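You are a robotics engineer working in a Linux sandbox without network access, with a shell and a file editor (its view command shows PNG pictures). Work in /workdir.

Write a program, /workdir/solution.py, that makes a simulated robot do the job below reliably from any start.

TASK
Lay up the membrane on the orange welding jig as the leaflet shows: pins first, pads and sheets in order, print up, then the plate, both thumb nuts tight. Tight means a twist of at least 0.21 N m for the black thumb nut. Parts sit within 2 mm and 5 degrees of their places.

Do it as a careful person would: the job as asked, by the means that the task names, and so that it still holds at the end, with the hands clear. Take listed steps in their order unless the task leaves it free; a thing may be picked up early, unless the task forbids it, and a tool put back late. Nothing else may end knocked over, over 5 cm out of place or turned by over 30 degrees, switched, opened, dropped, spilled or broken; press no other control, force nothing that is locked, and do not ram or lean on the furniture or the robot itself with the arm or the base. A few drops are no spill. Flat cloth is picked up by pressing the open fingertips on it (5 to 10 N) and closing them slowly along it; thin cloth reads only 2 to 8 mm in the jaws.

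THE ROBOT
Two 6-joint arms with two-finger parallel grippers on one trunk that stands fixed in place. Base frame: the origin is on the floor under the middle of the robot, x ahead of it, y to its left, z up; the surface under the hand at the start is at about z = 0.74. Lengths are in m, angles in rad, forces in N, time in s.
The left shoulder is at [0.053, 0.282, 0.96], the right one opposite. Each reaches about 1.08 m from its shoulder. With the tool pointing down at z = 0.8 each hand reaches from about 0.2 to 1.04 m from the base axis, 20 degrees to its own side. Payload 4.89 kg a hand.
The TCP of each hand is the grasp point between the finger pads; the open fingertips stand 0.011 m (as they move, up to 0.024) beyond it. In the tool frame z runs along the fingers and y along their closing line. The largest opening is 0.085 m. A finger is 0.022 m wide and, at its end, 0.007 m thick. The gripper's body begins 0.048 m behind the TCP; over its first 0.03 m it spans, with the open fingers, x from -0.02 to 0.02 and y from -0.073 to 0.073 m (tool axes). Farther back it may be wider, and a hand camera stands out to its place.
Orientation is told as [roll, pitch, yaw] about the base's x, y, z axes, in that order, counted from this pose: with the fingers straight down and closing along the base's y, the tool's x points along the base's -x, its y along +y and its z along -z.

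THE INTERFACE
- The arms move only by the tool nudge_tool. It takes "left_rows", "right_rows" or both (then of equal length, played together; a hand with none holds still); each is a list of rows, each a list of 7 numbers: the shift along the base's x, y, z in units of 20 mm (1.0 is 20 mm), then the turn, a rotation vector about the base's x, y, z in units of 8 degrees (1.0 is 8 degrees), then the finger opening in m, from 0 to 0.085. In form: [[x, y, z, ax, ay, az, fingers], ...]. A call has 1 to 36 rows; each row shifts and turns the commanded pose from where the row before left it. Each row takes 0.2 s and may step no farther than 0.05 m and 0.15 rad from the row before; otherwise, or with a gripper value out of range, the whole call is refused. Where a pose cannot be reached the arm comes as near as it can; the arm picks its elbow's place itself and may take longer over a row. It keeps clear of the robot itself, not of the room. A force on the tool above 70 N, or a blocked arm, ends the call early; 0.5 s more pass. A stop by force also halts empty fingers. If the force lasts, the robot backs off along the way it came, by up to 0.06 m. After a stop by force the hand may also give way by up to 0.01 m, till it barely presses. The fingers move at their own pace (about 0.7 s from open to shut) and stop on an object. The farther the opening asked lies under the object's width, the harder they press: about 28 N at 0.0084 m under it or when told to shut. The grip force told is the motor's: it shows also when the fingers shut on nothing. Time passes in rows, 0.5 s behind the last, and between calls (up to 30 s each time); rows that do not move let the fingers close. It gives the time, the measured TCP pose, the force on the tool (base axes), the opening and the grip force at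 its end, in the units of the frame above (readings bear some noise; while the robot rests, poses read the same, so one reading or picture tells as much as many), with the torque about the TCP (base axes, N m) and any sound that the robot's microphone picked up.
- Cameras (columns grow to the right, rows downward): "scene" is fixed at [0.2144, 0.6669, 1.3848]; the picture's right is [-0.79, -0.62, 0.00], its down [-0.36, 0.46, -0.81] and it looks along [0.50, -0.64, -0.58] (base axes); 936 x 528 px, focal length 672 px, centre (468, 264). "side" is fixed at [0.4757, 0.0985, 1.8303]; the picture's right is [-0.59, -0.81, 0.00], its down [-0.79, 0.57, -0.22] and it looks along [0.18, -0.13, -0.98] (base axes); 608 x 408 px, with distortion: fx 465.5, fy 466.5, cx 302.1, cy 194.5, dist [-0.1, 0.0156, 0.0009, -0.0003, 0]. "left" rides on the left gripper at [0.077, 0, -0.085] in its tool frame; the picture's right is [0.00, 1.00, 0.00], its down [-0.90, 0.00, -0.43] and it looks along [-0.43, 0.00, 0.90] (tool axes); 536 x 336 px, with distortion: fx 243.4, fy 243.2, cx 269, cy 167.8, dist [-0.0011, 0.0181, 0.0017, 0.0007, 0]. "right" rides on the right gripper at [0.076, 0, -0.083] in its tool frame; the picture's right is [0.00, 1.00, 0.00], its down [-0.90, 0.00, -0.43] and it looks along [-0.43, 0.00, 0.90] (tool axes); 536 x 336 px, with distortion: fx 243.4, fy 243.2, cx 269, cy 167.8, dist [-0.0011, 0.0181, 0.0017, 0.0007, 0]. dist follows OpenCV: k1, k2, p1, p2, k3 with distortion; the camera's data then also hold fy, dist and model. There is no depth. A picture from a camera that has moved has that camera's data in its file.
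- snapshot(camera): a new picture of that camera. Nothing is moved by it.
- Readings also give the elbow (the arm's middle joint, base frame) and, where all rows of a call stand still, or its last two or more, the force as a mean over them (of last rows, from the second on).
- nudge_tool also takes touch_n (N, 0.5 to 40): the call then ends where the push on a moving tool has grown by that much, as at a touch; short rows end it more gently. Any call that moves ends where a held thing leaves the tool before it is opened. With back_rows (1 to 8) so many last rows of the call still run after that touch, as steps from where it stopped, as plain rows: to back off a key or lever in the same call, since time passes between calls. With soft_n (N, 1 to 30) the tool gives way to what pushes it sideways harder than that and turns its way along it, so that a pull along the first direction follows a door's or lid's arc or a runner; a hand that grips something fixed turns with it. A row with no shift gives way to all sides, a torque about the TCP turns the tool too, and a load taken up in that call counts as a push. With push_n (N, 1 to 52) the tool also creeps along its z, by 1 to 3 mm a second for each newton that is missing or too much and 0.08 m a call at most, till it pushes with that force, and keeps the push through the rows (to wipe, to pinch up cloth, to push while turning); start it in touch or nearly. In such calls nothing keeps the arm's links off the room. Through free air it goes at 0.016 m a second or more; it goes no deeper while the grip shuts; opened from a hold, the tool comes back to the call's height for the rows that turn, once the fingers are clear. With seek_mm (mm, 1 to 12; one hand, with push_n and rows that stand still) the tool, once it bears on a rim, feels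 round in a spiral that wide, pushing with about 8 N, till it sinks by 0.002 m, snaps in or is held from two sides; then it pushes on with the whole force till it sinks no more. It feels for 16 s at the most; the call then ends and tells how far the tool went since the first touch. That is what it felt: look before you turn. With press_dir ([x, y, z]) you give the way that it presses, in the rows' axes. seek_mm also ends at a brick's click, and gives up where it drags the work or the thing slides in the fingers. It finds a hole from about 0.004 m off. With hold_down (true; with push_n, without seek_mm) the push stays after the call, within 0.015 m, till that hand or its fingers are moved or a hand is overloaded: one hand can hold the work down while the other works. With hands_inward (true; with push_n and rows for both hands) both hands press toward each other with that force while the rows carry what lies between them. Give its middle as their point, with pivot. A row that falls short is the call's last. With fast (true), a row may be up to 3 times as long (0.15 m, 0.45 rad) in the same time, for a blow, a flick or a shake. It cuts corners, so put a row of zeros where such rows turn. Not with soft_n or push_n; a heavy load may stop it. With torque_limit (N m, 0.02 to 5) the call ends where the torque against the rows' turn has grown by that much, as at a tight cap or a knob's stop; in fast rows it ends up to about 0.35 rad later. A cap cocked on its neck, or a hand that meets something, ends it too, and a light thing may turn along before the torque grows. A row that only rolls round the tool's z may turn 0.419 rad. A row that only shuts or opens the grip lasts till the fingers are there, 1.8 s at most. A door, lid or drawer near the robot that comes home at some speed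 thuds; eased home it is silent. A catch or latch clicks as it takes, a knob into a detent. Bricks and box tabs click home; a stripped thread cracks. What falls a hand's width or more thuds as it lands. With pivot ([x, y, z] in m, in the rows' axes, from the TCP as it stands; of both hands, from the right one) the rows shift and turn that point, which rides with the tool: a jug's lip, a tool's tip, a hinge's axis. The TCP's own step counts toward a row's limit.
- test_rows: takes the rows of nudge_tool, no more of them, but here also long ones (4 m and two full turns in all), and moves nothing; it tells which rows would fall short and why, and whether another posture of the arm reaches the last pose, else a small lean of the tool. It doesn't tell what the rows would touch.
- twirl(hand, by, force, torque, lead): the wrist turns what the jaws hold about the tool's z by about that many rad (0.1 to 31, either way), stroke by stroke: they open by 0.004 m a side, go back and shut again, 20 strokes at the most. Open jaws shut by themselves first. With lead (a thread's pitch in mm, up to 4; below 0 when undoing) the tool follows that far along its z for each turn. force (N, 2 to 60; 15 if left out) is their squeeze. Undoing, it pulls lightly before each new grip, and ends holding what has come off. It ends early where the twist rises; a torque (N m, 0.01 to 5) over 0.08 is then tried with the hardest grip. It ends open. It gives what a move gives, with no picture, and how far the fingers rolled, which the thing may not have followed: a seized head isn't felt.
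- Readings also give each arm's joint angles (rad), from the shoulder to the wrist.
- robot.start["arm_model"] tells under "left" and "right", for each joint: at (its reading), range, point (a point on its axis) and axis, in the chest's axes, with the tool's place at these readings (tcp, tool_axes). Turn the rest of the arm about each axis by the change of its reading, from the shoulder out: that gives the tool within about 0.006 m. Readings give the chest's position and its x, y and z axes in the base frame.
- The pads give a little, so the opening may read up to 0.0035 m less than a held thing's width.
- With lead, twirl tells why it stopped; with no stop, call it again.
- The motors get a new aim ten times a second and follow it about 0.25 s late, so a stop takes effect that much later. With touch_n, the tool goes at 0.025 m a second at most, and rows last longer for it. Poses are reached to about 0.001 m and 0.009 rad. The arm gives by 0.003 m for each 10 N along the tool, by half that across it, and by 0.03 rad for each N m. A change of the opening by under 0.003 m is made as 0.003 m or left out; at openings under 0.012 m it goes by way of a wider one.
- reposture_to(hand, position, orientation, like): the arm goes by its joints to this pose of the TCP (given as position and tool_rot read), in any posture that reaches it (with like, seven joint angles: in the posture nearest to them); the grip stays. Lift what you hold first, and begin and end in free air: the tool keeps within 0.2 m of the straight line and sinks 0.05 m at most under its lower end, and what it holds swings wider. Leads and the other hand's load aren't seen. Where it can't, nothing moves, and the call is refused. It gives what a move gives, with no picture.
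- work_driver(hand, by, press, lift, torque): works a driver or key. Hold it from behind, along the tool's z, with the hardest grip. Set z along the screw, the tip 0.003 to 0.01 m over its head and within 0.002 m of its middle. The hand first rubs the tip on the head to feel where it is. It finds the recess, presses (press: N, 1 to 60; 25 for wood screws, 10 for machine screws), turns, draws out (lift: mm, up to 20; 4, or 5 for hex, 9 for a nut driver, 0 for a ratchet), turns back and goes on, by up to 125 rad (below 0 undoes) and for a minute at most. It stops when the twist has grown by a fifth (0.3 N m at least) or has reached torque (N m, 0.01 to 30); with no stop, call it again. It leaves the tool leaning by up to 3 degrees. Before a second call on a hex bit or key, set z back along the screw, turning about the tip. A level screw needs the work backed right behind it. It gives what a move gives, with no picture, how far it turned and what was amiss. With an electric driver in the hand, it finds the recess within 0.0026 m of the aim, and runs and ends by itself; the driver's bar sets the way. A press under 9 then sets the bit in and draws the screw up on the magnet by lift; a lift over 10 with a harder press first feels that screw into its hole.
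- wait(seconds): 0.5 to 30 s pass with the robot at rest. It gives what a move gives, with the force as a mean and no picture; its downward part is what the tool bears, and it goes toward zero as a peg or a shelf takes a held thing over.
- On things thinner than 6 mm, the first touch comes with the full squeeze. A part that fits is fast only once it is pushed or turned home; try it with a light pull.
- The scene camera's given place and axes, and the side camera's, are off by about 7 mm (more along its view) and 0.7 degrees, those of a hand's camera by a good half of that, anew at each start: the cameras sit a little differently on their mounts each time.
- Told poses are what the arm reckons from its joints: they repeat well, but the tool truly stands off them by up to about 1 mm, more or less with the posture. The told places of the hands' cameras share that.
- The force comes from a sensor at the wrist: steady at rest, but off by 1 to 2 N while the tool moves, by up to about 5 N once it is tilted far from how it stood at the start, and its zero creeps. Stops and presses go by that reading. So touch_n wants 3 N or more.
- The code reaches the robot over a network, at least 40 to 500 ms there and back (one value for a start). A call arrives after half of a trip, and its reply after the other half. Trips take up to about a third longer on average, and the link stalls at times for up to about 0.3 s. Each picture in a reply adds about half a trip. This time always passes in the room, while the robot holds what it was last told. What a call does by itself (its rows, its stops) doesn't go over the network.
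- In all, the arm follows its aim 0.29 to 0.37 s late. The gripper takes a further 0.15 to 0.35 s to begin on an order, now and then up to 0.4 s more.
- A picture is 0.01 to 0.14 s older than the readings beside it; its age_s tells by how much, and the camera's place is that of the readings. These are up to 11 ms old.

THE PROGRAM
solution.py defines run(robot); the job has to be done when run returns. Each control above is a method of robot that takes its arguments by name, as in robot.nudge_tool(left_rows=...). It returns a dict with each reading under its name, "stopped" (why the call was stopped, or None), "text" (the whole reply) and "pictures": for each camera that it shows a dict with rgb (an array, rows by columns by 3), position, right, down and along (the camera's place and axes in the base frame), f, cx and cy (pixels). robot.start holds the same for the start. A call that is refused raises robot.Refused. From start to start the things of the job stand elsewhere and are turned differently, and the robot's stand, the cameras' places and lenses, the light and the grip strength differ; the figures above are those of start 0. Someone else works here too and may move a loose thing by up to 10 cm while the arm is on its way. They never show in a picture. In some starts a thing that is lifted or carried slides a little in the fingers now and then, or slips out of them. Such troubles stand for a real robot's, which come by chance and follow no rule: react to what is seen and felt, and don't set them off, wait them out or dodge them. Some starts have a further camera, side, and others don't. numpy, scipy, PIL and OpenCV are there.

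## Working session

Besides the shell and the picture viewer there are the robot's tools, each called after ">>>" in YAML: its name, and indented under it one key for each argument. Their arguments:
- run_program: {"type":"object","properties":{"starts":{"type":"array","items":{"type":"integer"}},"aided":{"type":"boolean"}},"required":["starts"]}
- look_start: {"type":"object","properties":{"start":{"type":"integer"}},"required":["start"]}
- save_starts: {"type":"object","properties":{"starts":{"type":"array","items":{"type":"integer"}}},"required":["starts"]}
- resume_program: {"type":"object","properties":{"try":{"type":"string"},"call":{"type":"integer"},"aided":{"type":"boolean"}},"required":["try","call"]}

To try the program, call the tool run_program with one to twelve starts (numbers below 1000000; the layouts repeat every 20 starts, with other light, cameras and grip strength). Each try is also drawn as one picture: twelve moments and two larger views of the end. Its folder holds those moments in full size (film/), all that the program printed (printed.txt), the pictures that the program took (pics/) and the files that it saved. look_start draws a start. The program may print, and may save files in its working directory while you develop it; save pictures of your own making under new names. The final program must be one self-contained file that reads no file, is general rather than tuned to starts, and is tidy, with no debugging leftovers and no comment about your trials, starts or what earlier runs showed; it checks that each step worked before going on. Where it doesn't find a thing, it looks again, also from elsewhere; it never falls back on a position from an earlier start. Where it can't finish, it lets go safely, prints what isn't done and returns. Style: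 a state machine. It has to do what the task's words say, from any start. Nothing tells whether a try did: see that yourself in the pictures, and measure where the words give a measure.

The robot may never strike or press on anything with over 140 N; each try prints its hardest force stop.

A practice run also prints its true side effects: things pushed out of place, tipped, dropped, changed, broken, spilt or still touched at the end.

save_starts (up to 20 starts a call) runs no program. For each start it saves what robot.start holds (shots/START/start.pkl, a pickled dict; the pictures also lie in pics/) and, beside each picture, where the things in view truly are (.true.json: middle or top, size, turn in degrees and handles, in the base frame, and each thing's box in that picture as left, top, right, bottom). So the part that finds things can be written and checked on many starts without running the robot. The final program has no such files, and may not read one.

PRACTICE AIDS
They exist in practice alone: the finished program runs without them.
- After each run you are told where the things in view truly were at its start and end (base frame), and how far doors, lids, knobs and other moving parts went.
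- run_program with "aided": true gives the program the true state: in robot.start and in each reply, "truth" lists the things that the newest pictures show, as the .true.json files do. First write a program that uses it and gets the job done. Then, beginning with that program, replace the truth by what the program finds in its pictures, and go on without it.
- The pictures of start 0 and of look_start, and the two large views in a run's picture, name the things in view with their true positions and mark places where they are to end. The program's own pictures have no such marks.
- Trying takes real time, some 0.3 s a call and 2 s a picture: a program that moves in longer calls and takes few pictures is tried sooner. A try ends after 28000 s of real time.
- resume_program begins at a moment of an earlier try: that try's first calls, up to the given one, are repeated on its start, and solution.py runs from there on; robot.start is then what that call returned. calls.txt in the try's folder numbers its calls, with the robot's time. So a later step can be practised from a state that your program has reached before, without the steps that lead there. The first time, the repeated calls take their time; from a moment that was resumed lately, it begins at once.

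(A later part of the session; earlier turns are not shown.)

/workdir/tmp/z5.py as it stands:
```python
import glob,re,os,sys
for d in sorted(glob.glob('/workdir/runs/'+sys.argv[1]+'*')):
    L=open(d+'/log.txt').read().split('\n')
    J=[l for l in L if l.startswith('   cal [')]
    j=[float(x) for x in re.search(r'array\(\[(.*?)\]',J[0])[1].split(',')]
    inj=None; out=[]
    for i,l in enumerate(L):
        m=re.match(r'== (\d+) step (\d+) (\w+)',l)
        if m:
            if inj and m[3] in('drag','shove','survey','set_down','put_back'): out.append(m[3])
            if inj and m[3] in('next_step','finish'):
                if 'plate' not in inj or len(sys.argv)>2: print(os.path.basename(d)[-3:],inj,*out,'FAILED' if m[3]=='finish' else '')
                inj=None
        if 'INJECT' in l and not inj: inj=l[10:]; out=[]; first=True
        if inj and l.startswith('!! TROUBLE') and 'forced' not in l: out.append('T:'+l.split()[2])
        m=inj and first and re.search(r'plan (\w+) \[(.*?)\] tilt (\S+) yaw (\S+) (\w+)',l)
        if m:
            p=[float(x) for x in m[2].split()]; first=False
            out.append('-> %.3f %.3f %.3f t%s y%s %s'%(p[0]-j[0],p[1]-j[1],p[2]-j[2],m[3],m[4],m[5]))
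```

```bash
cd /workdir && sed -n 1,260p dev/src/h_job.py
```

```text
# ---------------------------------------------------------------- the job

# Where a hand looks from, for the left hand: its place relative to the jig and its yaw or pitch.
CALIBRATION_LOOKS = (((0, 0, 0.135), 0.0), ((0, -0.07, 0.125), np.pi / 2), ((0, 0, 0.16), -0.8),
                     ((0, 0.07, 0.125), -np.pi / 2), ((0, 0.10, 0.095), -np.pi / 2))
SURVEY_LOOKS = (((-0.15, 0.09, 0.20), 0.0), ((0.0, 0.09, 0.20), 0.0), ((0.14, 0.09, 0.19), 0.0),
                ((0.22, 0.30, 0.20), -0.3), ((0.14, 0.30, 0.19), 0.0), ((0.0, 0.30, 0.20), 0.0),
                ((-0.15, 0.30, 0.20), 0.0))
SURVEY_SHIFTS = ((0, 0, 0), (0.03, -0.07, -0.02), (-0.06, 0.05, -0.02))
SEARCH_LOOKS = ((0.07, 0.05), (-0.02, 0.05), (-0.11, 0.05), (-0.11, -0.05), (-0.02, -0.05), (0.07, -0.05))
GATE = 0.25                 # how far along the jig's axis a layer is still clear of the studs
THREAD_PITCH_MM = 1.25
TIGHT_TORQUE = 0.40         # N m; 0.21 are asked for, and single readings may overstate the twist
SLIP_TORQUE = 0.33          # N m; a nut also counts as tight if weak jaws slip on it at this reading
MOST_TRIES = 16             # in one step of the leaflet


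class Job:
    """The state machine. Each state is a method that returns the next state, or None at the end."""

    def __init__(self, robot):
        self.link = Link(robot)
        self.arms = [Arm(self.link, 'left'), Arm(self.link, 'right')]
        self.bench = self.planner = self.plan = None
        self.step = 0           # how many steps of the leaflet are done
        self.tries = self.surveys = 0
        self.holding = False
        self.focus = None       # the place to look at if there is trouble
        self.lost = {}          # for each kind, where one last left the jaws
        self.failed = None      # the state that had trouble last

    def run(self):
        state = self.find_jig
        while state:
            try:
                state = state()
            except (Trouble, ValueError, cv2.error) as trouble:
                print(f'{state.__name__}: {trouble}')
                self.tries += 1
                self.failed = state
                state = None if state == self.finish else self.finish if state == self.recover else self.recover
        if self.step < len(LEAFLET):
            print('Not done:', ', '.join(LEAFLET[self.step:]))

    # ------------------------------------------------------------ getting about

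    def load(self, arm):
        """What the arm holds, as a Box in its tool's frame."""
        if self.holding and arm is self.plan.arm:
            return Box(self.plan.part.kind, self.plan.held.inverse())
        return None

    def aloft(self, arm, tool):
        return self.planner.aloft(tool, self.load(arm))

    def travel(self, arm, goal, opening=None):
        """Rise over the things on the bench, go round the leaflet if need be, and end at goal."""
        ends = [self.aloft(arm, pose) for pose in (arm.aim, goal)]
        tall = self.bench.of_kind('leaflet') + self.bench.of_kind('wall')
        load = self.load(arm)

        def room(pose):
            solids = [*hand_solids(pose, WIDE_OPEN), *([pose(load.corners())] if load else [])]
            return gaps(np.array(solids), pose.R, tall).min() if tall else 1.0

        wanted = min(0.02, *(room(pose) - 0.002 for pose in ends))
        for back in (0.0, 0.08, 0.16, 0.24):
            way = [ends[0], *(pose.shifted((-back, 0, 0)) for pose in ends), ends[1]]
            if all(room(pose) > wanted for pose in arm.path(way, 0.02)):
                break
        else:
            raise Trouble('there is no way past the leaflet')
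        if opening is not None and ends[0].p[2] > arm.aim.p[2] + 0.002:
            arm.go(ends[0])
        arm.go(*way, goal, opening=opening, step=0.025 if load else 0.045)

    def park(self, arm):
        goal = Pose((0.46, 0.47 * arm.side + self.bench.jig.p[1] / 2, self.bench.height + 0.24), tool_axes(0))
        if np.linalg.norm(arm.pose.p - goal.p) > 0.02:
            self.travel(arm, goal)

    def use(self, arm):
        """Make room for this arm."""
        for other in self.arms:
            if other is not arm:
                self.park(other)

    def arms_near(self, point):
        return sorted(self.arms, key=lambda arm: abs(arm.pose.p[1] - point[1]))

    def looks(self, arm, poses, at=None):
        """Views from as many of these poses as the arm gets to; it leans about a point to reach far ones."""
        self.use(arm)
        views = []
        for pose in poses:
            pose = self.aloft(arm, arm.leaning_out(pose, pose.p if at is None else at))
            if self.planner.cost(arm, pose, (WIDE_OPEN,), self.bench.boxes()) < np.inf:
                self.travel(arm, pose, WIDE_OPEN)
                views.append(arm.look())
        return views

    def take_in(self, views, area):
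        """Bring the bench up to date; the longer a step takes, the fainter a find may be."""
        self.bench.update(views, area, LEAFLET[self.step], np.interp(self.tries, (2, 8), (SURE_SCORE, FAIR_SCORE)))

    def feel(self, arm, point, force=4.0, reach=0.004):
        """How much higher than a point the end of a shut finger meets something."""
        axes = tool_axes(np.copysign(np.pi / 2, split_axes(arm.aim.R)[0]))
        touch = Pose(point + fingertip(0.0) * UP + 0.004 * axes[:, 1], axes)
        self.travel(arm, touch.shifted((reach + 0.025) * UP), 0.0)
        higher = arm.lower(touch.p[2] - reach, force) - reach
        arm.go(self.aloft(arm, arm.aim))
        return higher

    # ------------------------------------------------------------ states: getting to know the bench

    def find_jig(self):
        views = []
        for x, y, z, pitch in ((0.56, 0.22, 0.28, 0.0), (0.60, 0.18, 0.34, -0.3), (0.50, 0.30, 0.34, -0.15)):
            for arm in self.arms:
                arm.go(Pose((x, y * arm.side, BENCH + z), tool_axes(0, (0, pitch))), opening=WIDE_OPEN)
                views.append(arm.look())
            jig = find_jig(views, ((0.65, 0), (0.4, 0.5)), BENCH)
            if jig:
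                self.bench = Bench(jig)
                self.planner = Planner(self.bench)
                return self.calibrate
        raise Trouble('the jig is not in sight')

    def calibrate(self):
        """Each arm feels the height of the jig's bed, and fits the jig and its camera's mounting."""
        rough = self.bench.jig
        for arm in self.arms:
            arm.mounting = np.zeros(6)
            views = self.looks(arm, [Pose(rough.p + np.multiply(place, (1, arm.side, 1)), tool_axes(yaw * arm.side))
                                     for place, yaw in CALIBRATION_LOOKS])
            higher = self.feel(arm, rough(BED_SIZE[2] * UP), reach=0.015)
            fit = fit_jig(views, rough.shifted(higher * UP))
            if abs(higher) > 0.013 or fit.share < 0.7:
                raise Trouble(f'the {arm.name} arm cannot make out the jig')
            arm.jig, arm.mounting = fit.pose, fit.mounting
        left, right = (arm.jig for arm in self.arms)
        self.bench = Bench(Pose((left.p + right.p) / 2, left.R))
        self.planner = Planner(self.bench)
        return self.survey

    def survey(self):
        """Both hands look over the whole bench, each time from other places."""
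        origin = self.bench.jig.p
        shift = SURVEY_SHIFTS[self.surveys % len(SURVEY_SHIFTS)]
        self.surveys += 1
        views = []
        for arm in self.arms_near(origin):
            views += self.looks(arm, [Pose(origin + np.add(place, shift) * (1, arm.side, 1), tool_axes(0, (0, pitch)))
                                      for place, pitch in SURVEY_LOOKS])
        self.take_in(views, self.bench.whole)
        return self.choose

    def search(self):
        """Look round the place of the last trouble."""
        kind, (x, y, _) = LEAFLET[self.step], self.focus
        spin = Pose.flat(x, y, self.bench.height + 0.15, 0.25 * (self.tries % 3 - 1))
        poses = [spin * Pose((*place, 0), FINGERS_DOWN) for place in SEARCH_LOOKS]
        views = self.looks(self.arms_near(self.focus)[0], poses)
        self.take_in(views, ((x, y), (0.25 if kind in LAYERS else 0.14,) * 2))
        return self.survey if self.bench.missing(kind) else self.choose

    # ------------------------------------------------------------ states: taking a part

    def choose(self):
        """Take a part that the next step calls for: one that has strayed, else the handiest."""
        if self.step == len(LEAFLET) or self.tries > MOST_TRIES:
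            return self.finish
        self.tries += 1
        kind = LEAFLET[self.step]
        parts = sorted(self.bench.of_kind(kind), key=self.bench.undisturbed)
        if kind == 'pad':       # one that has fallen must not get under the other
            unseen = self.bench.missing(kind) and self.tries < MOST_TRIES / 2
            parts = [] if unseen else [part for part in parts if part.gap(self.bench.stack) < 0.02] or parts
        self.focus = parts[0].middle if parts else self.lost.get(kind)
        seat = self.bench.seat_under(parts[0]) if parts and kind != 'nut' else None
        check = self.check_pin if kind == 'pin' else self.check_layer
        if seat is not None and self.failed != check:
            arm = self.arms_near(self.focus)[0]
            self.use(arm)
            self.plan = Plan(parts[0], arm=arm, goal=arm.jig * Pose(seat))
            return check
        plans = [self.planner.plan(part, self.arms) for part in parts]
        self.plan = min(plans, key=lambda plan: plan.cost + 100 * self.bench.undisturbed(plan.part), default=None)
        if plans and self.plan.cost < np.inf:
            return self.inspect
        if plans and kind in SHEETS and self.bench.carries(self.plan.part):
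            return self.drag if self.bench.edge > 0 else self.find_edge
        if plans and kind in LAYERS:
            return self.shove
        raise Trouble(f'no {kind} can be gripped' if parts else f'no {kind} is in sight')

    def find_edge(self):
        """Feel where the bench ends in front."""
        arm = self.arms_near(self.focus)[0]
        self.use(arm)
        off, on = NEAREST_X, self.bench.jig.p[0] - 0.15
        while on - off > 0.005:
            x = (on + off) / 2
            met = self.feel(arm, np.array([x, 0.0, self.bench.height]), reach=0.006) > -0.003
            off, on = (off, x) if met else (x, on)
        self.bench.edge = on
        return self.drag

    def drag(self):
        """Press the fingertips on a sheet that lies on the bench, and draw it to where it can be gripped."""
        part = self.plan.part
        arm, tools, poses = self.planner.drag(part, self.arms_near(part.middle))
        self.use(arm)
        self.travel(arm, tools[0].shifted(0.022 * UP), 0.0)
        arm.lower(tools[0].p[2] - 0.009, 4.0)
        arm.move(rest=4, push_n=8)
        arm.move(*(tool.shifted(arm.aim.p - tools[0].p) for tool in tools), push_n=8)
        arm.go(self.aloft(arm, arm.aim))
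        part.pose, self.focus = poses[-1], poses[-1].p
        return self.search

    def shove(self):
        """Set the shut fingers down beside a layer that lies too close to something, and push it away from there."""
        part = self.plan.part
        arm, tools, poses = self.planner.shove(part, self.arms_near(part.middle))
        self.use(arm)
        self.travel(arm, self.aloft(arm, tools[0]), 0.0)
        if arm.lower(tools[0].p[2], 4.0) < 0.002:
            arm.move(*tools, touch_n=12)
            reached = np.argmin([np.linalg.norm(tool.p - arm.pose.p) for tool in tools])
            part.pose, self.focus = poses[reached], poses[reached].p
            arm.go(arm.aim.shifted(0.004 * unit(tools[0].p - tools[-1].p)))
        arm.go(self.aloft(arm, arm.aim))
        return self.search

    def inspect(self):
        """Look at the part from close by, and plan the grip anew on what is seen."""
        arm, part = self.plan.arm, self.plan.part
        self.focus = part.middle
        poses = [self.plan.tool.nudged((x, y, -0.075, 0, 0, 0)) for x, y in ((-0.05, 0.03), (-0.01, -0.04), (0, 0))]
        if not self.bench.confirm(self.looks(arm, poses, part.middle), part):
            raise Trouble(f'the {part.kind} is not where it seemed to be')
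        self.plan = self.planner.plan(part, [arm])
        return self.pick if self.plan.cost < np.inf else self.choose

    def pick(self):
        plan = self.plan
        arm, part, way, tool = plan.arm, plan.part, plan.way, plan.tool
        rise = (part.hull() @ way).max() + 0.006 - (hand_solids(tool, plan.width) @ way).min()
        above = tool.shifted(rise * way)
        self.travel(arm, self.aloft(arm, above), plan.opening)
        arm.go(above)
        arm.settle(above)
        if arm.advance(-rise * way, 5.0) > 0.0015:
            raise Trouble(f'the fingers met something on their way to the {part.kind}')
        if plan.pressing:
            arm.move(rest=5, push_n=3)
```

```bash
cd /workdir && sed -n 260,500p dev/src/h_job.py
```

```text
            arm.move(rest=5, push_n=3)
            arm.move(opening=plan.width - plan.hold.squeeze, rest=6, push_n=3)
            plan.grip = plan.start.inverse() * tool.shifted((arm.pose.p - tool.p) * UP)
        arm.jaws(plan.width - plan.hold.squeeze)
        self.holding, plan.held = True, plan.grip
        self.check_hold()
        seat = self.bench.seat_under(part) if part.kind == 'nut' else None
        if seat is not None:
            plan.goal = arm.jig * Pose(seat)
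            return self.tighten
        if plan.rest is not None:
            return self.set_down
        return {'pin': self.insert_pin, 'nut': self.start_nut}.get(part.kind, self.carry_layer)

    def grips_part(self):
        return abs(self.plan.arm.width - self.plan.width) < 0.002

    def check_hold(self):
        if not self.grips_part():
            raise Trouble(f'the {self.plan.part.kind} is not in the jaws')

    def carry(self, tool):
        """Lift the part gently, and bring it over a pose of the tool."""
        arm, part, jig = self.plan.arm, self.plan.part, self.bench.jig
        if part.kind in LAYERS and part.top < jig.p[2] + BED_SIZE[2] + 0.003 and part.gap(self.bench.stack) < 0.003:
            arm.go(arm.aim.shifted((np.copysign(0.007, part.middle[0] - jig.p[0]), 0, 0)))      # out from under the stack
        arm.go(self.aloft(arm, arm.aim), step=0.012)
        self.check_hold()
        self.travel(arm, self.aloft(arm, tool))

    def look_at_grip(self):
        """See how the part sits in the jaws; they hide a pin."""
        self.check_hold()
        plan = self.plan
        kind = plan.part.kind
        if kind != 'pin':
            view = plan.arm.look(0.075)
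            if kind == 'nut':
                fit = fit_nut([view], view.tool * plan.held.inverse(), (0.0005, 0.002, 0.0003, 0, 0, 0))
            else:
                fit = fit_held_layer(view, kind, plan.held)
            if fit.share > 0.45:
                plan.held = fit.pose.inverse() * view.tool

    def held_pose(self):
        """The pose of the part in the jaws, in the jig's frame."""
        arm = self.plan.arm
        return arm.jig.inverse() * arm.pose * self.plan.held.inverse()

    def let_go(self, pose):
        """Open the jaws and rise; the part is then reckoned to be at this pose."""
        plan = self.plan
        self.holding, plan.part.pose, self.focus = False, pose, pose.p
        plan.arm.jaws(plan.width + plan.hold.room[-1])
        plan.arm.go(self.aloft(plan.arm, plan.arm.aim), step=0.015)

    def set_down(self):
        """Put the part where it can be gripped anew."""
        plan = self.plan
        tool = plan.goal * plan.grip
        self.carry(tool)
        plan.arm.go(tool.shifted(0.015 * UP))
        plan.arm.lower(tool.p[2] - 0.002, 3.5)
        self.check_hold()
        self.let_go(plan.goal)
        return self.choose

    # ------------------------------------------------------------ states: fitting a part

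    def tool_for(self, pose):
        """The tool's pose that puts the part in the jaws at a pose in the jig's frame."""
        plan = self.plan
        tool = plan.arm.jig * pose * plan.held
        if self.planner.cost(plan.arm, tool, (plan.width,), self.bench.boxes(plan.part)) == np.inf:
            raise Trouble(f'the {plan.part.kind} sits too crookedly in the jaws')
        return tool

    def align(self, height):
        """Hold the part over its place with its underside at this height, going by what the camera sees."""
        plan = self.plan
        goal = plan.arm.jig.inverse() * plan.goal
        goal.p[2] = height
        for _ in range(4):
            self.look_at_grip()
            miss = goal.inverse() * self.held_pose()
            if np.hypot(*miss.p[:2]) + abs(miss.yaw) * plan.part.size[1] / 2 < 0.0008 and miss.near(Pose(), 0.002, 0.025):
                return
            tool = self.tool_for(goal)
            plan.arm.go(tool)
            plan.arm.settle(tool)

    def sink(self, height, touch, slack):
        """Lower a pin or nut to a height on the jig, feeling round for the hole if it stops short by more than a slack."""
        arm = self.plan.arm
        arm.lower(arm.pose.p[2] + height - self.held_pose().p[2], touch)
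        self.check_hold()
        if self.held_pose().p[2] > height + slack:
            arm.move(rest=3, push_n=10, seek_mm=4)
        if self.held_pose().p[2] > height + slack:
            raise Trouble(f'the {self.plan.part.kind} does not go home')

    def insert_pin(self):
        plan = self.plan
        self.carry(plan.goal * plan.grip)
        self.align(BED_SIZE[2] + 0.004)
        self.sink(PIN_SEAT - 0.002, 6.0, 0.006)
        self.let_go(plan.goal)
        return self.check_pin

    def check_pin(self):
        if abs(self.feel(self.plan.arm, self.plan.goal(SIZES['pin'][2] * UP))) > 0.002:
            raise Trouble('the pin is not felt in its bushing')
        return self.next_step

    def carry_layer(self):
        """From a rack, a layer is kept low over the bars and then over the jig's axis, so that it cannot fall far."""
        plan = self.plan
        arm, start = plan.arm, self.held_pose()
        if plan.part.kind == 'plate' or abs(start.p[1]) < GATE - 0.02 or not start.near(Pose(start.p), 1, 0.2):
            self.carry(plan.goal * plan.grip)
            return self.lay_layer
        x, y, z = start.p + 0.036 * UP
        gate = np.copysign(GATE, y)
        for way in ([Pose((x, y, z), start.R)], [Pose((x, gate, z)), Pose((0, gate, z))]):
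            arm.go(*(arm.jig * pose * plan.held for pose in way), step=0.02)
            self.look_at_grip()
        arm.go(*(self.tool_for(Pose((0, y, STUD_SIZE[2] + 0.026))) for y in (gate, 0)), step=0.025)
        return self.lay_layer

    def lay_layer(self):
        """Lower the layer over the studs until the fingertips are just above the stack, and let it settle."""
        plan = self.plan
        arm = plan.arm
        for _ in range(4):
            self.align(STUD_SIZE[2] + 0.005)
            above = arm.aim
            tips = hand_solids(arm.pose, plan.width)[..., 2].min()
            lowest = min(tips - 0.0015, arm.jig(self.held_pose().p)[2] + 0.001)
            arm.lower(arm.pose.p[2] + plan.goal.p[2] - lowest, 6.0)
            self.look_at_grip()
            if self.held_pose()([(*stud, 0) for stud in STUDS])[:, 2].max() < STUD_SIZE[2] - 0.006:
                self.let_go(plan.goal)
                return self.check_layer
            arm.go(above.shifted(0.01 * UP), step=0.012)
        raise Trouble(f'the {plan.part.kind} does not go over the studs')

    def check_layer(self):
        """See that the layer is uppermost, and feel that it lies flat; press it down where it does not."""
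        arm, part, goal = self.plan.arm, self.plan.part, self.plan.goal
        top = goal.shifted(part.size[2] * UP)
        if part.kind != 'pad':
            over = Pose(goal.p + 0.09 * UP, tool_axes(np.copysign(np.pi / 2, split_axes(arm.aim.R)[0])))
            views = self.looks(arm, [over.nudged((0.035, 0, 0, 0, 0, 0))], goal.p)
            if not any(shows_on_top(view, part.kind, LEAFLET[self.step - 1], top) for view in views):
                raise Trouble(f'the {part.kind} is not seen on the stack')
        for y in (0, -0.055, 0.055, 0, 0.055, -0.055, 0):
            higher = self.feel(arm, top((0, y, 0)), 8.0 if y else 4.0)
            if abs(higher) < 0.0013 and not y:
                return self.next_step
            if not -0.002 < higher < 0.012:
                break
        raise Trouble(f'the {part.kind} does not lie flat on the stack')

    def start_nut(self):
        self.carry(self.plan.goal * self.plan.grip)
        self.align(STUD_SIZE[2] + 0.004)
        self.sink(STUD_SIZE[2] - 0.009, 4.0, 0.007)
        return self.tighten

    def tighten(self):
        plan = self.plan
        self.holding, plan.part.pose, self.focus = False, plan.goal, plan.goal.p
        for _ in range(4):
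            self.tries += 1
            reply = plan.arm.call('twirl', hand=plan.arm.name, by=31, lead=THREAD_PITCH_MM, torque=TIGHT_TORQUE)
            slip = re.search(r'slip, at about (\d+\.?\d*) N m', reply['text'])
            if 'rose to the torque' in reply['text'] or slip and float(slip[1]) >= SLIP_TORQUE:
                self.let_go(plan.goal)
                return self.check_nut
        raise Trouble('the nut does not get tight')

    def check_nut(self):
        if abs(self.feel(self.plan.arm, self.plan.goal((0, 0, SIZES['nut'][2])))) > 0.002:
            raise Trouble('the nut is not felt down on the plate')
        return self.next_step

    def next_step(self):
        self.plan.part.pose, self.plan.part.placed = self.plan.goal, True
        print(f'Step {self.step + 1} is done: {self.plan.part.kind}')
        self.step += 1
        self.tries, self.failed, self.planner.failures = 0, None, set()
        return self.choose

    # ------------------------------------------------------------ states: trouble and the end

    def recover(self):
        """Free the hand, and find out anew where things are."""
        plan = self.plan
        if plan and plan.start:
            self.planner.failures.add(plan)
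        if self.holding:
            plan.arm.jaws(plan.arm.opening)
            if self.grips_part():
                return self.release if self.failed == self.set_down else self.put_back
            self.bench.forget(plan.part)
            self.let_go(plan.arm.pose * plan.held.inverse())
            self.lost[plan.part.kind] = self.focus
        if self.tries > MOST_TRIES:
            return self.finish
        if not all(arm.jig for arm in self.arms):
            return self.calibrate if self.bench else self.find_jig
        return self.survey if self.focus is None or self.failed == self.search else self.search

    def put_back(self):
        """A layer goes back to where it was, and a pin or nut to a free spot."""
        plan = self.plan
        aside = self.planner.with_goal(replace(plan, rest=0.0)) if plan.part.kind in PROFILES else None
        plan.goal = aside.goal if aside and aside.cost < np.inf else plan.start
        return self.set_down

    def release(self):
        """Put the part down on whatever is under it."""
        plan = self.plan
        arm = plan.arm
        arm.lower(arm.pose.p[2] + self.bench.height - arm.pose(self.load(arm).corners())[:, 2].min(), 3.5)
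        self.bench.forget(plan.part)
        self.let_go(arm.pose * plan.held.inverse())
        return self.recover

    def finish(self):
        if self.bench:
            for arm in self.arms:
                self.park(arm)
        return None


def run(robot):
    Job(robot).run()
```

```bash
cd /workdir && ls runs | tail -12 && tmp/py tmp/z5.py 034 2>&1 | tail -60; cat dev/inj6.py
```

```text
031_start224
032_start224
033_start301
033_start306
033_start307
033_start308
033_start316
033_start318
034_start301
034_start306
034_start307
034_start316
301 pad at [0.066 0.032 0.045] -> 0.071 0.030 0.014 t1 y5 left 
301 green at [ 0.069 -0.017  0.04 ] -> 0.071 -0.017 0.013 t3 y-0 NO shove 
301 pad at [-0.066 -0.051  0.045] -> -0.066 -0.050 0.011 t13 y-6 right shove shove T:shove shove T:shove shove T:shove shove T:shove shove T:shove shove T:shove shove T:shove FAILED
306 pad at [ 0.066 -0.043  0.045] -> 0.068 -0.044 0.013 t23 y4 NO shove shove shove shove T:shove shove T:shove shove T:shove shove T:shove shove T:shove shove T:shove FAILED
307 pad at [ 0.066 -0.01   0.045] -> 0.069 -0.009 0.013 t1 y3 right T:pick T:pick T:pick 
307 green at [0.069 0.014 0.04 ] -> 0.071 0.014 0.009 t18 y0 NO drag drag shove 
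307 pad at [-0.066 -0.016  0.045] -> -0.061 -0.016 0.013 t22 y1 NO shove shove T:pick shove T:carry_layer T:carry_layer T:carry_layer shove T:pick T:pick T:pick T:pick FAILED
316 pad at [0.066 0.052 0.045] -> 0.068 0.052 0.024 t5 y3 left 
316 green at [ 0.068 -0.011  0.04 ] -> 0.070 -0.010 0.009 t18 y0 NO drag drag drag 
316 pad at [-0.066 -0.055  0.045] -> -0.062 -0.055 0.012 t19 y-2 NO shove shove 

# forced drops: both pads three times in front of or behind the jig; only pins and pads and one sheet are laid
LEAFLET_FULL=LEAFLET
_carry_layer=Job.carry_layer
_DONE={}
def carry_layer(self):
    plan=self.plan; rng=_DROP['rng']; kind=plan.part.kind; arm=plan.arm; n=_DONE.get(self.step,0)
    if n<{3:1,4:1,8:3}.get(self.step,0):
        for _ in range(10):
            side=np.sign(self.held_pose().p[1])
            if kind=='pad': pose=Pose.flat([0.066,-0.066,-0.13,0.066][n+(self.step==8)],rng.uniform(-.06,.06),0.045,rng.normal(0,0.02))
            else: pose=Pose.flat(rng.uniform(0.068,0.07),rng.uniform(-.02,0.02),0.04,rng.normal(0,0.01))
            tool=arm.jig*pose*plan.held
            if arm.reaches(tool):
                self.carry(tool); arm.go(tool); o=arm.opening
                arm.jaws(plan.width+0.008); arm.jaws(o); _DROP['n']+=1; _DONE[self.step]=n+1
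                self.tries=1; self.planner.failures=set(); self.planner.outsets=[]; plan.start=None
                _log('!! INJECT',kind,'at',pose.p.round(3)); raise Trouble('forced drop')
    return _carry_layer(self)
Job.carry_layer=carry_layer
_choose=Job.choose
def choose(self): return self.finish if self.step==9 else _choose(self)
Job.choose=choose
_p2=print
def print(*a,**k):
    if 'forced drop' not in str(a[0]): _p2(*a,**k)
```

```bash
cd /workdir && cat tmp/z5.py; for s in 301 306 307; do echo == $s; grep -n "INJECT" runs/034_start$s/log.txt; done; awk '/INJECT/{n++} n>=3' runs/034_start301/log.txt | cut -c1-220 | head -90
```

```text
import glob,re,os,sys
for d in sorted(glob.glob('/workdir/runs/'+sys.argv[1]+'*')):
    L=open(d+'/log.txt').read().split('\n')
    J=[l for l in L if l.startswith('   cal [')]
    j=[float(x) for x in re.search(r'array\(\[(.*?)\]',J[0])[1].split(',')]
    inj=None; out=[]
    for i,l in enumerate(L):
        m=re.match(r'== (\d+) step (\d+) (\w+)',l)
        if m:
            if inj and m[3] in('drag','shove','survey','set_down','put_back'): out.append(m[3])
            if inj and m[3] in('next_step','finish'):
                if 'plate' not in inj or len(sys.argv)>2: print(os.path.basename(d)[-3:],inj,*out,'FAILED' if m[3]=='finish' else '')
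                inj=None
        if 'INJECT' in l and not inj: inj=l[10:]; out=[]; first=True
        if inj and l.startswith('!! TROUBLE') and 'forced' not in l: out.append('T:'+l.split()[2])
        m=inj and first and re.search(r'plan (\w+) \[(.*?)\] tilt (\S+) yaw (\S+) (\w+)',l)
        if m:
            p=[float(x) for x in m[2].split()]; first=False
            out.append('-> %.3f %.3f %.3f t%s y%s %s'%(p[0]-j[0],p[1]-j[1],p[2]-j[2],m[3],m[4],m[5]))
== 301
300:!! INJECT pad at [0.066 0.032 0.045]
385:!! INJECT green at [ 0.069 -0.017  0.04 ]
645:!! INJECT pad at [-0.066 -0.051  0.045]
687:!! INJECT pad at [-0.13   0.006  0.045]
731:!! INJECT pad at [ 0.066 -0.     0.045]
== 306
229:!! INJECT pad at [ 0.066 -0.043  0.045]
== 307
228:!! INJECT pad at [ 0.066 -0.01   0.045]
423:!! INJECT green at [0.069 0.014 0.04 ]
764:!! INJECT pad at [-0.066 -0.016  0.045]
855:!! INJECT pad at [-0.13  -0.04   0.045]
941:!! INJECT pad at [ 0.066 -0.04   0.045]
!! INJECT pad at [-0.066 -0.051  0.045]
== 819 step 8 recover
   820 r nudge_tool n=3 {} p=[0.5044, -0.0647, 0.7974] rot=[-0.003, 0.0, 1.547] F=[-0.2, -0.3, 0.0] T=[0.01, -0.04, 0.01] w=0.0459 0.2 
   822 r nudge_tool n=3 {} p=[0.5044, -0.0647, 0.7974] rot=[-0.003, 0.0, 1.547] F=[-0.3, 0.0, 0.1] T=[-0.02, -0.05, 0.01] w=0.058 0.0 
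   823 r nudge_tool n=4 {} p=[0.504, -0.0646, 0.8341] rot=[-0.003, 0.0, 1.547] F=[0.0, -0.5, -0.4] T=[0.06, 0.01, 0.01] w=0.058 0.1 
== 823 step 8 search
   827 r nudge_tool n=11 {} p=[0.561, 0.0339, 0.8894] rot=[-0.001, 0.003, 0.255] F=[-0.4, -0.2, 0.0] T=[-0.01, -0.07, 0.02] w=0.0851 0.1 
   look #131
   828 r nudge_tool n=4 {} p=[0.4739, 0.0109, 0.8897] rot=[0.0, -0.002, 0.246] F=[0.0, -0.4, 0.2] T=[0.02, 0.0, 0.01] w=0.0851 0.0 
   look #132
   830 r nudge_tool n=4 {} p=[0.3858, -0.0108, 0.8897] rot=[0.0, -0.002, 0.246] F=[-0.2, 0.1, -0.1] T=[-0.03, -0.03, 0.03] w=0.0851 0.0 
   look #133
   832 r nudge_tool n=4 {} p=[0.4107, -0.1081, 0.8896] rot=[0.002, 0.0, 0.255] F=[-0.1, -0.1, 0.1] T=[0.0, 0.0, 0.0] w=0.0851 0.0 
   look #134
   833 r nudge_tool n=4 {} p=[0.4986, -0.0864, 0.8897] rot=[0.002, 0.0, 0.255] F=[-0.6, -1.1, 0.3] T=[0.11, -0.08, 0.02] w=0.0851 0.1 
   look #135
   835 r nudge_tool n=3 {} p=[0.5857, -0.064, 0.8891] rot=[0.0, 0.0, 0.246] F=[-0.5, -0.5, 0.0] T=[0.03, -0.05, 0.03] w=0.0848 0.0 
   look #136
   parts ['pad [ 0.5041 -0.0334  0.7506] tilt 13 yaw -6 truth [0.503, -0.034, 0.751] yaw -96.0 tilt 14 err [ 1.1  0.6 -0.4]'] missing [] cpu 4.8
== 835 step 8 choose
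   plan pad [ 0.5041 -0.0334  0.7506] tilt 13 yaw -6 right c14.4 o0.063 PRESS g[   4. -109.   17.] ang[84.  1. -0.] -> seat [0.571 0.017 0.774] ang[90.  0. 13.] truth [0.503, -0.034, 0.751] yaw -96.0 tilt 14 err [ 1.1  0
== 835 step 8 inspect
   845 r nudge_tool n=10 {} p=[0.4675, -0.0905, 0.8398] rot=[0.002, -0.026, 1.473] F=[-0.5, -0.2, -0.3] T=[0.01, -0.06, 0.03] w=0.0851 0.1 
   look #137
   846 r nudge_tool n=3 {} p=[0.5331, -0.1382, 0.8385] rot=[0.002, -0.026, 1.473] F=[-0.3, 0.0, -0.3] T=[-0.03, -0.03, 0.0] w=0.0851 0.1 
   look #138
   847 r nudge_tool n=2 {} p=[0.4929, -0.1441, 0.8386] rot=[0.0, -0.026, 1.473] F=[-0.5, 0.0, -0.1] T=[-0.01, -0.06, 0.0] w=0.0851 0.0 
   look #139
   confirm True 3 pad [ 0.5041 -0.0334  0.7506] tilt 13 yaw -6 -> pad [ 0.504  -0.0336  0.751 ] tilt 15 yaw -6 score 0.94 truth [0.503, -0.034, 0.751] yaw -96.0 tilt 14 err [1.  0.4 0. ]
   plan pad [ 0.504  -0.0336  0.751 ] tilt 15 yaw -6 right c15.0 o0.063 PRESS g[   4. -109.   16.] ang[84.  1. -0.] -> seat [0.571 0.017 0.774] ang[90.  0. 15.] truth [0.503, -0.034, 0.751] yaw -96.0 tilt 14 err [1.  0.4
== 847 step 8 pick
   850 r nudge_tool n=2 {} p=[0.4925, -0.1431, 0.8353] rot=[0.002, -0.026, 1.464] F=[-0.5, 0.2, 0.2] T=[-0.08, -0.06, -0.01] w=0.0633 0.0 
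   851 r nudge_tool n=3 {} p=[0.4932, -0.143, 0.7835] rot=[0.002, -0.026, 1.464] F=[-0.6, 0.0, 0.4] T=[-0.02, -0.07, 0.01] w=0.0627 0.1 
   854 r nudge_tool n=12 {'touch_n': 5.0} p=[0.4928, -0.1424, 0.7634] rot=[0.002, -0.026, 1.464] F=[-0.7, 0.1, 0.1] T=[-0.06, -0.09, 0.02] w=0.0627 0.0 
   856 r nudge_tool n=5 {'push_n': 3} p=[0.493, -0.1421, 0.7591] rot=[0.002, -0.026, 1.464] F=[-0.9, 0.0, 0.2] T=[-0.03, -0.11, 0.03] w=0.0627 0.1 
   858 r nudge_tool n=6 {'push_n': 3} p=[0.493, -0.1419, 0.7614] rot=[0.0, -0.025, 1.465] F=[-0.5, -0.2, 3.2] T=[0.0, -0.01, 0.02] w=0.0493 16.2 
   860 r nudge_tool n=3 {} p=[0.493, -0.1419, 0.7614] rot=[0.0, -0.025, 1.465] F=[-0.2, -0.5, 3.6] T=[0.03, 0.03, 0.03] w=0.0493 16.8 
   862 r nudge_tool n=9 {} p=[0.4926, -0.1427, 0.8514] rot=[0.0, -0.025, 1.465] F=[0.2, -0.4, -0.9] T=[-0.01, 0.05, 0.0] w=0.0493 16.4 
   864 r nudge_tool n=6 {} p=[0.4444, -0.0858, 0.8445] rot=[0.257, -0.002, 1.567] F=[-0.6, -0.2, -0.4] T=[-0.06, -0.1, 0.02] w=0.0493 17.0 
   866 r nudge_tool n=3 {} p=[0.4439, -0.0852, 0.7984] rot=[0.255, -0.002, 1.567] F=[0.0, -0.2, -0.2] T=[-0.07, -0.02, 0.03] w=0.0493 17.0 
   867 r nudge_tool n=3 {} p=[0.444, -0.0853, 0.7985] rot=[0.255, -0.002, 1.567] F=[-0.1, -0.3, 0.0] T=[0.01, -0.02, 0.02] w=0.0577 0.0 
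   869 r nudge_tool n=3 {} p=[0.444, -0.0853, 0.7985] rot=[0.255, -0.002, 1.567] F=[0.1, -0.2, 0.0] T=[-0.02, 0.0, 0.02] w=0.0456 0.1 
!! INJECT pad at [-0.13   0.006  0.045]
== 869 step 8 recover
   870 r nudge_tool n=3 {} p=[0.444, -0.0853, 0.7985] rot=[0.255, -0.002, 1.567] F=[0.0, -0.2, 0.0] T=[-0.01, -0.01, 0.02] w=0.0456 0.0 
   872 r nudge_tool n=3 {} p=[0.444, -0.0853, 0.7985] rot=[0.255, -0.002, 1.567] F=[-0.2, -0.3, 0.3] T=[-0.01, -0.05, 0.02] w=0.0577 0.0 
   874 r nudge_tool n=4 {} p=[0.4442, -0.0853, 0.838] rot=[0.255, -0.002, 1.567] F=[-0.7, -0.1, -0.2] T=[-0.02, -0.1, 0.0] w=0.0577 0.0 
== 874 step 8 search
   877 r nudge_tool n=12 {} p=[0.4968, 0.0898, 0.8901] rot=[0.002, 0.002, 0.254] F=[-0.5, -0.8, -0.2] T=[0.09, -0.07, 0.01] w=0.0851 0.1 
   look #140
   878 r nudge_tool n=4 {} p=[0.4097, 0.0673, 0.8896] rot=[0.002, 0.002, 0.254] F=[0.2, 0.3, 0.5] T=[-0.04, 0.05, 0.01] w=0.0851 0.0 
   look #141
   880 r nudge_tool n=4 {} p=[0.3226, 0.045, 0.8892] rot=[0.002, 0.002, 0.254] F=[0.0, 0.1, -0.4] T=[-0.03, 0.01, 0.03] w=0.0851 0.0 
   look #142
   882 r nudge_tool n=4 {} p=[0.3469, -0.0513, 0.8893] rot=[0.003, 0.002, 0.254] F=[-0.6, -0.1, 0.0] T=[-0.02, -0.06, 0.03] w=0.0851 0.0 
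   look #143
   883 r nudge_tool n=3 {} p=[0.4343, -0.0297, 0.8887] rot=[0.002, 0.004, 0.246] F=[-0.7, 0.2, 0.6] T=[-0.08, -0.08, 0.03] w=0.0851 0.0 
   look #144
   885 r nudge_tool n=3 {} p=[0.5215, -0.0075, 0.8894] rot=[0.002, 0.004, 0.246] F=[-0.5, -0.6, 0.5] T=[0.04, -0.08, 0.01] w=0.0851 0.0 
   look #145
   parts ['pad [0.4408 0.0223 0.7416] tilt 1 yaw -2 truth [0.439, 0.022, 0.741] yaw -92.0 tilt 0 err [1.8 0.3 0.6]'] missing [] cpu 5.7
== 885 step 8 choose
   plan pad [0.4408 0.0223 0.7416] tilt 1 yaw -2 right c4.7 o0.064 PRESS g[ -0. -21.  23.] ang[88.  0.  1.] -> seat [0.571 0.017 0.774] ang[90.  0.  0.] truth [0.439, 0.022, 0.741] yaw -92.0 tilt 0 err [1.8 0.3 0.6] cpu 
== 885 step 8 inspect
   894 r nudge_tool n=10 {} p=[0.4132, 0.0523, 0.8388] rot=[0.009, -0.002, 1.541] F=[-0.1, -0.7, 0.2] T=[0.09, 0.0, 0.02] w=0.0851 0.0 
   look #146
   895 r nudge_tool n=3 {} p=[0.4818, 0.009, 0.8376] rot=[0.009, -0.002, 1.541] F=[-0.5, -0.3, -0.3] T=[0.0, -0.08, 0.02] w=0.0851 0.1 
   look #147
   896 r nudge_tool n=2 {} p=[0.4418, 0.0009, 0.8387] rot=[0.007, -0.002, 1.541] F=[0.3, -0.2, 0.1] T=[0.02, 0.04, 0.03] w=0.0851 0.1 
   look #148
   confirm True 3 pad [0.4408 0.0223 0.7416] tilt 1 yaw -2 -> pad [0.4405 0.0224 0.7416] tilt 1 yaw -2 score 1.00 truth [0.439, 0.022, 0.741] yaw -92.0 tilt 0 err [1.5 0.4 0.6]
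   plan pad [0.4405 0.0224 0.7416] tilt 1 yaw -2 right c4.7 o0.064 PRESS g[ -0. -21.  23.] ang[88.  0.  1.] -> seat [0.571 0.017 0.774] ang[90.  0.  0.] truth [0.439, 0.022, 0.741] yaw -92.0 tilt 0 err [1.5 0.4 0.6] cpu 
== 896 step 8 pick
   899 r nudge_tool n=2 {} p=[0.4404, 0.0015, 0.8348] rot=[0.009, -0.002, 1.533] F=[-0.3, 0.0, 0.3] T=[0.0, -0.05, 0.02] w=0.0644 0.1 
   900 r nudge_tool n=3 {} p=[0.4402, 0.0013, 0.7704] rot=[0.016, -0.007, 1.532] F=[-0.8, -0.6, 0.8] T=[0.08, -0.12, 0.04] w=0.0644 0.2 
   901 r nudge_tool n=2 {} p=[0.4402, 0.0013, 0.7702] rot=[0.016, -0.007, 1.532] F=[-0.8, -0.1, 1.0] T=[0.0, -0.11, 0.03] w=0.0644 0.2 
   902 r nudge_tool n=2 {} p=[0.4401, 0.0015, 0.7702] rot=[0.012, -0.002, 1.539] F=[-0.5, -0.7, 0.4] T=[0.1, -0.06, 0.03] w=0.0644 0.1 
   905 r nudge_tool n=7 {'touch_n': 5.0} p=[0.4406, 0.0014, 0.7627] rot=[0.013, -0.002, 1.537] F=[-0.1, 0.2, 0.3] T=[-0.05, -0.01, 0.03] w=0.0644 0.0 
   906 r nudge_tool n=5 {'push_n': 3} p=[0.4402, 0.0012, 0.7583] rot=[0.013, -0.002, 1.537] F=[0.2, -0.1, 0.3] T=[0.0, 0.05, 0.03] w=0.0644 0.0 
   909 r nudge_tool n=6 {'push_n': 3} p=[0.4412, 0.0014, 0.7614] rot=[0.007, -0.004, 1.541] F=[1.7, 0.9, 4.3] T=[-0.09, -0.09, 0.04] w=0.0501 13.8 
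   910 r nudge_tool n=3 {} p=[0.4412, 0.0014, 0.7614] rot=[0.007, -0.004, 1.541] F=[1.8, 0.9, 4.1] T=[-0.1, -0.09, 0.05] w=0.0501 13.8 
   913 r nudge_tool n=9 {} p=[0.4403, 0.0007, 0.8511] rot=[0.012, 0.0, 1.539] F=[-0.1, -0.5, 0.0] T=[0.05, 0.01, 0.01] w=0.0501 14.2 
   916 r nudge_tool n=10 {} p=[0.6369, -0.0035, 0.8507] rot=[-0.001, -0.004, 1.574] F=[-0.9, -0.4, -0.1] T=[0.02, -0.11, 0.02] w=0.0501 14.8 
   917 r nudge_tool n=3 {} p=[0.637, -0.0034, 0.805] rot=[0.002, -0.002, 1.574] F=[-0.5, 0.2, -0.6] T=[-0.07, -0.05, 0.03] w=0.0501 14.2 
   918 r nudge_tool n=3 {} p=[0.637, -0.0034, 0.805] rot=[0.002, -0.002, 1.574] F=[-1.0, -0.2, 0.3] T=[0.0, -0.14, 0.04] w=0.0585 0.0 
   920 r nudge_tool n=3 {} p=[0.637, -0.0034, 0.8049] rot=[0.002, -0.002, 1.574] F=[-0.9, 0.2, -0.1] T=[-0.06, -0.11, 0.04] w=0.0465 0.0 
!! INJECT pad at [ 0.066 -0.     0.045]
== 920 step 8 recover
   922 r nudge_tool n=3 {} p=[0.637, -0.0034, 0.8049] rot=[0.002, -0.002, 1.574] F=[-0.6, 0.0, 0.0] T=[-0.03, -0.08, 0.03] w=0.0465 0.0 
   923 r nudge_tool n=3 {} p=[0.637, -0.0034, 0.8049] rot=[0.002, -0.002, 1.574] F=[-0.9, 0.1, 0.0] T=[-0.04, -0.13, 0.03] w=0.0585 0.0 
```

```bash
cd /workdir && cat dev/debug.py; ls runs/034_start301 runs/034_start301/film
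```

```text
# ======== dev only
import pickle, traceback, time as _time
_LOG=open('log.txt','w'); _SH=[]; _ST={'state':'','truth':[],'job':None}; _VERBOSE=True; _DROP={'rate':0,'left':None,'rng':None,'n':0}
np.set_printoptions(precision=4,suppress=True,linewidth=200)
def _log(*a): _print(*a,file=_LOG); _LOG.flush()
_print=print
_call=Link.call
def _inject(self,k):
    job=_ST['job']; key=[a for a in k if a.endswith('rows')]
    if not (job and job.holding and _DROP['left'] is not None and key) or 'seek_mm' in k or 'push_n' in k: return None
    rows=k[key[0]]; moving=[i for i,r in enumerate(rows) if np.abs(r[:6]).max()>1e-6]
    w=0.3 if 'touch_n' in k else 1.0
    if len(moving)*w<=_DROP['left']: _DROP['left']-=len(moving)*w; return None
    i=moving[int(_DROP['left']/w)]; _DROP['left']=None; o=rows[0][6]; wide=job.plan.width+0.008
    _call(self,'nudge_tool',**{key[0]:rows[:i+1]+[[0]*6+[o]]})
    _call(self,'nudge_tool',**{key[0]:[[0]*6+[wide]]*3})
    r=_call(self,'nudge_tool',**{key[0]:[[0]*6+[o]]*2}); r['stopped']='INJECTED DROP'; _DROP['n']+=1
    _log('!! INJECT',job.plan.part.kind,'at',job.held_pose().p.round(3)); return r
def _dcall(self,control,**k):
    r=(_inject(self,k) if control=='nudge_tool' else None) or _call(self,control,**k)
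    if r.get('truth'): _ST['truth']=r['truth']
    if control!='snapshot':
        h='left' if 'left_rows' in k or k.get('hand')=='left' else 'right'
        extra=[l for l in r['text'].split('\n') if not l.startswith(('left_','right_','chest','time_s','truth')) and 'joints allow' not in l]
        opts={a:b for a,b in k.items() if not a.endswith('rows')}
        if opts or extra or _VERBOSE: _log(f"   {r['time_s']:.0f} {h[0]} {control} n={len(k.get(h+'_rows',[]))} {opts} p={r[h+'_position']} rot={r[h+'_tool_rot']} F={r[h+'_wrist_force']} T={r[h+'_wrist_torque']} w={r[h+'_gripper_width']} {r[h+'_gripper_force']} {' | '.join(extra)[:330]}")
    else: _ST['pic']=r['pictures'][k['camera']]
    return r
Link.call=_dcall
_look=Arm.look
def _dlook(self,*a):
    v=_look(self,*a); p=dict(_ST['pic']); p['rgb']=cv2.imencode('.png',p['rgb'])[1]; job=_ST['job']
    held=job.plan.held if job.holding else None
    _SH.append(dict(pic=p,tag=_ST['state'],hand=self.name,tool=(v.tool.p,v.tool.R),w=v.opening,truth=self.link.reply.get('truth') or [],t=self.link.reply['time_s'],mount=self.mounting.copy(),step=job.step,held=held and (held.p,held.R),parts=job.bench and [(b.kind,b.pose.p,b.pose.R,b.placed) for b in job.bench.parts]))
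    _log(f"   look #{len(_SH)-1}")
    return v
Arm.look=_dlook
def _near(kind,p):
    T=[t for t in _ST['truth'] if kind in t['name'] and (kind=='pin')==('register' in t['name'])]
    if not T: return ''
    t=min(T,key=lambda t:np.linalg.norm(p-t['centre'])); return f"truth {t['centre']} yaw {t['yaw']} tilt {t['tilt']} err {((p-t['centre'])*1000).round(1)}"
def _part(p): return f"{p.kind} {p.middle.round(4)} tilt {np.degrees(p.pose.tilt):.0f} yaw {np.degrees(p.pose.yaw if p.kind in LAYERS else p.pose.hinge):.0f}"
def _desc(p):
    if p.grip is None: return f"{_part(p.part)} NO GRIP {_near(p.part.kind,p.part.middle)}"
    t=p.start*p.grip; g=p.goal*p.grip
    return f"{_part(p.part)} {p.arm.name} c{p.cost:.1f} o{p.opening:.3f}{' PRESS' if p.pressing else ''} g{(p.grip.p*1000).round()} ang{np.degrees(split_axes(t.R)).round()} -> {'seat' if p.rest is None else f'rest{p.rest:.1f}'} {p.goal.p.round(3)} ang{np.degrees(split_axes(g.R)).round()} {_near(p.part.kind,p.part.middle)}"
_refit=Bench.refit
def _drefit(self,views,part):
    a=_part(part); s=_refit(self,views,part); _ST['refit']=f"{a} -> {_part(part)} score {s:.2f}"; return s
Bench.refit=_drefit
_confirm=Bench.confirm
def _dconfirm(self,views,part):
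    ok=_confirm(self,views,part)
    if not ok or _ST['state']=='inspect': _log('   confirm',ok,len(views),_ST['refit'],_near(part.kind,part.middle))
    return ok
Bench.confirm=_dconfirm
for _f in ('fit_held_layer','fit_nut'):
    def _w(f):
        def g(*a): _ST['fit']=r=f(*a); return r
        return g
    globals()[_f]=_w(globals()[_f])
_lag=Job.look_at_grip
def _dlag(self):
    before=self.plan.held; _ST['fit']=None; _lag(self); s=_ST['fit']
    if s:
        d=before*self.plan.arm.pose.inverse()*s.pose
        _log(f"   inhand share {s.share:.2f} n {s.count} d {(d.p*1000).round(1)} rot {np.degrees(turn_vector(d.R)).round(2)} {_near(self.plan.part.kind,Box(self.plan.part.kind,s.pose).middle)}")
Job.look_at_grip=_dlag
_feel=Job.feel
def _dfeel(self,*a,**k):
    h=_feel(self,*a,**k); _log(f"   feel {_ST['state']} {LEAFLET[self.step]} {h*1000:.1f}"); return h
Job.feel=_dfeel
def _wrap(name):
    f=getattr(Job,name)
    def g(self):
        _ST['state']=name; _ST['job']=self; t=_time.process_time(); _log(f"== {self.link.reply['time_s']:.0f} step {self.step} {name}")
        try: r=f(self)
        except Trouble as e:
            _log('!! TROUBLE',name,e)
            if name=='choose': _log('   parts',[_part(p)+' '+_near(p.kind,p.middle) for p in self.bench.of_kind(LEAFLET[self.step])])
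            raise
        except Exception: _log('!! EXC',traceback.format_exc()); raise
        if name=='pick' and _DROP['rate']:
            kind=self.plan.part.kind; rate=_DROP['rate'].get(kind,_DROP['rate'].get('sheet',0)) if self.tries<3 else 0
            _DROP['left']=_DROP['rng'].uniform(0.5,{'pin':16,'nut':18,'plate':18}.get(kind,26)) if _DROP['rng'].random()<rate else None
        if name in('choose','inspect') and self.plan and r.__name__!='finish': _log('   plan',_desc(self.plan),f'cpu {_time.process_time()-t:.1f}')
        if name in('drag','shove'): _log('   slid to',_part(self.plan.part),'edge',round(self.bench.edge,3))
        if name=='calibrate': _log('   cal',[(a.jig.p,round(np.degrees(a.jig.yaw),2),(a.mounting*1000).round(1)) for a in self.arms])
        if name in('survey','search'): _log('   parts',[_part(p)+(' '+_near(p.kind,p.middle) if name=='search' else '') for p in self.bench.parts if not p.placed and (name=='survey' or not self.bench.undisturbed(p))],'missing',[k for k in SIZES if self.bench.missing(k)],f'cpu {_time.process_time()-t:.1f}')
        return r
    g.__name__=name; setattr(Job,name,g)
for _n in 'find_jig calibrate survey search choose find_edge drag shove inspect pick set_down insert_pin check_pin carry_layer lay_layer check_layer start_nut tighten check_nut next_step recover put_back release finish'.split(): _wrap(_n)
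def print(*a,**k):
    if k or not str(a[0]).startswith('Step'): _print(f"[{_ST['job'].step}]",*(str(x)[:110] for x in a),**k)
def run(robot):
    job=Job(robot); _DROP['rng']=np.random.default_rng(int(robot.start['pictures']['scene']['rgb'].astype(int).sum())%100000)
    try: job.run()
    finally:
        pickle.dump(dict(shots=_SH,jigs={a.name:(a.jig.p,a.jig.R) for a in job.arms if a.jig}),open('data.pkl','wb'))
        _print('steps',job.step,'t',round(job.link.reply['time_s']),'cpu',round(_time.process_time()),'injected',_DROP['n'])
runs/034_start301:
calls.txt
data.pkl
film
film.png
log.txt
pics
printed.txt
solution.py

runs/034_start301/film:
00_0s.png
01_42s.png
02_64s.png
03_125s.png
04_191s.png
05_272s.png
06_340s.png
07_476s.png
08_662s.png
09_859s.png
10_957s.png
11_1130s.png
```

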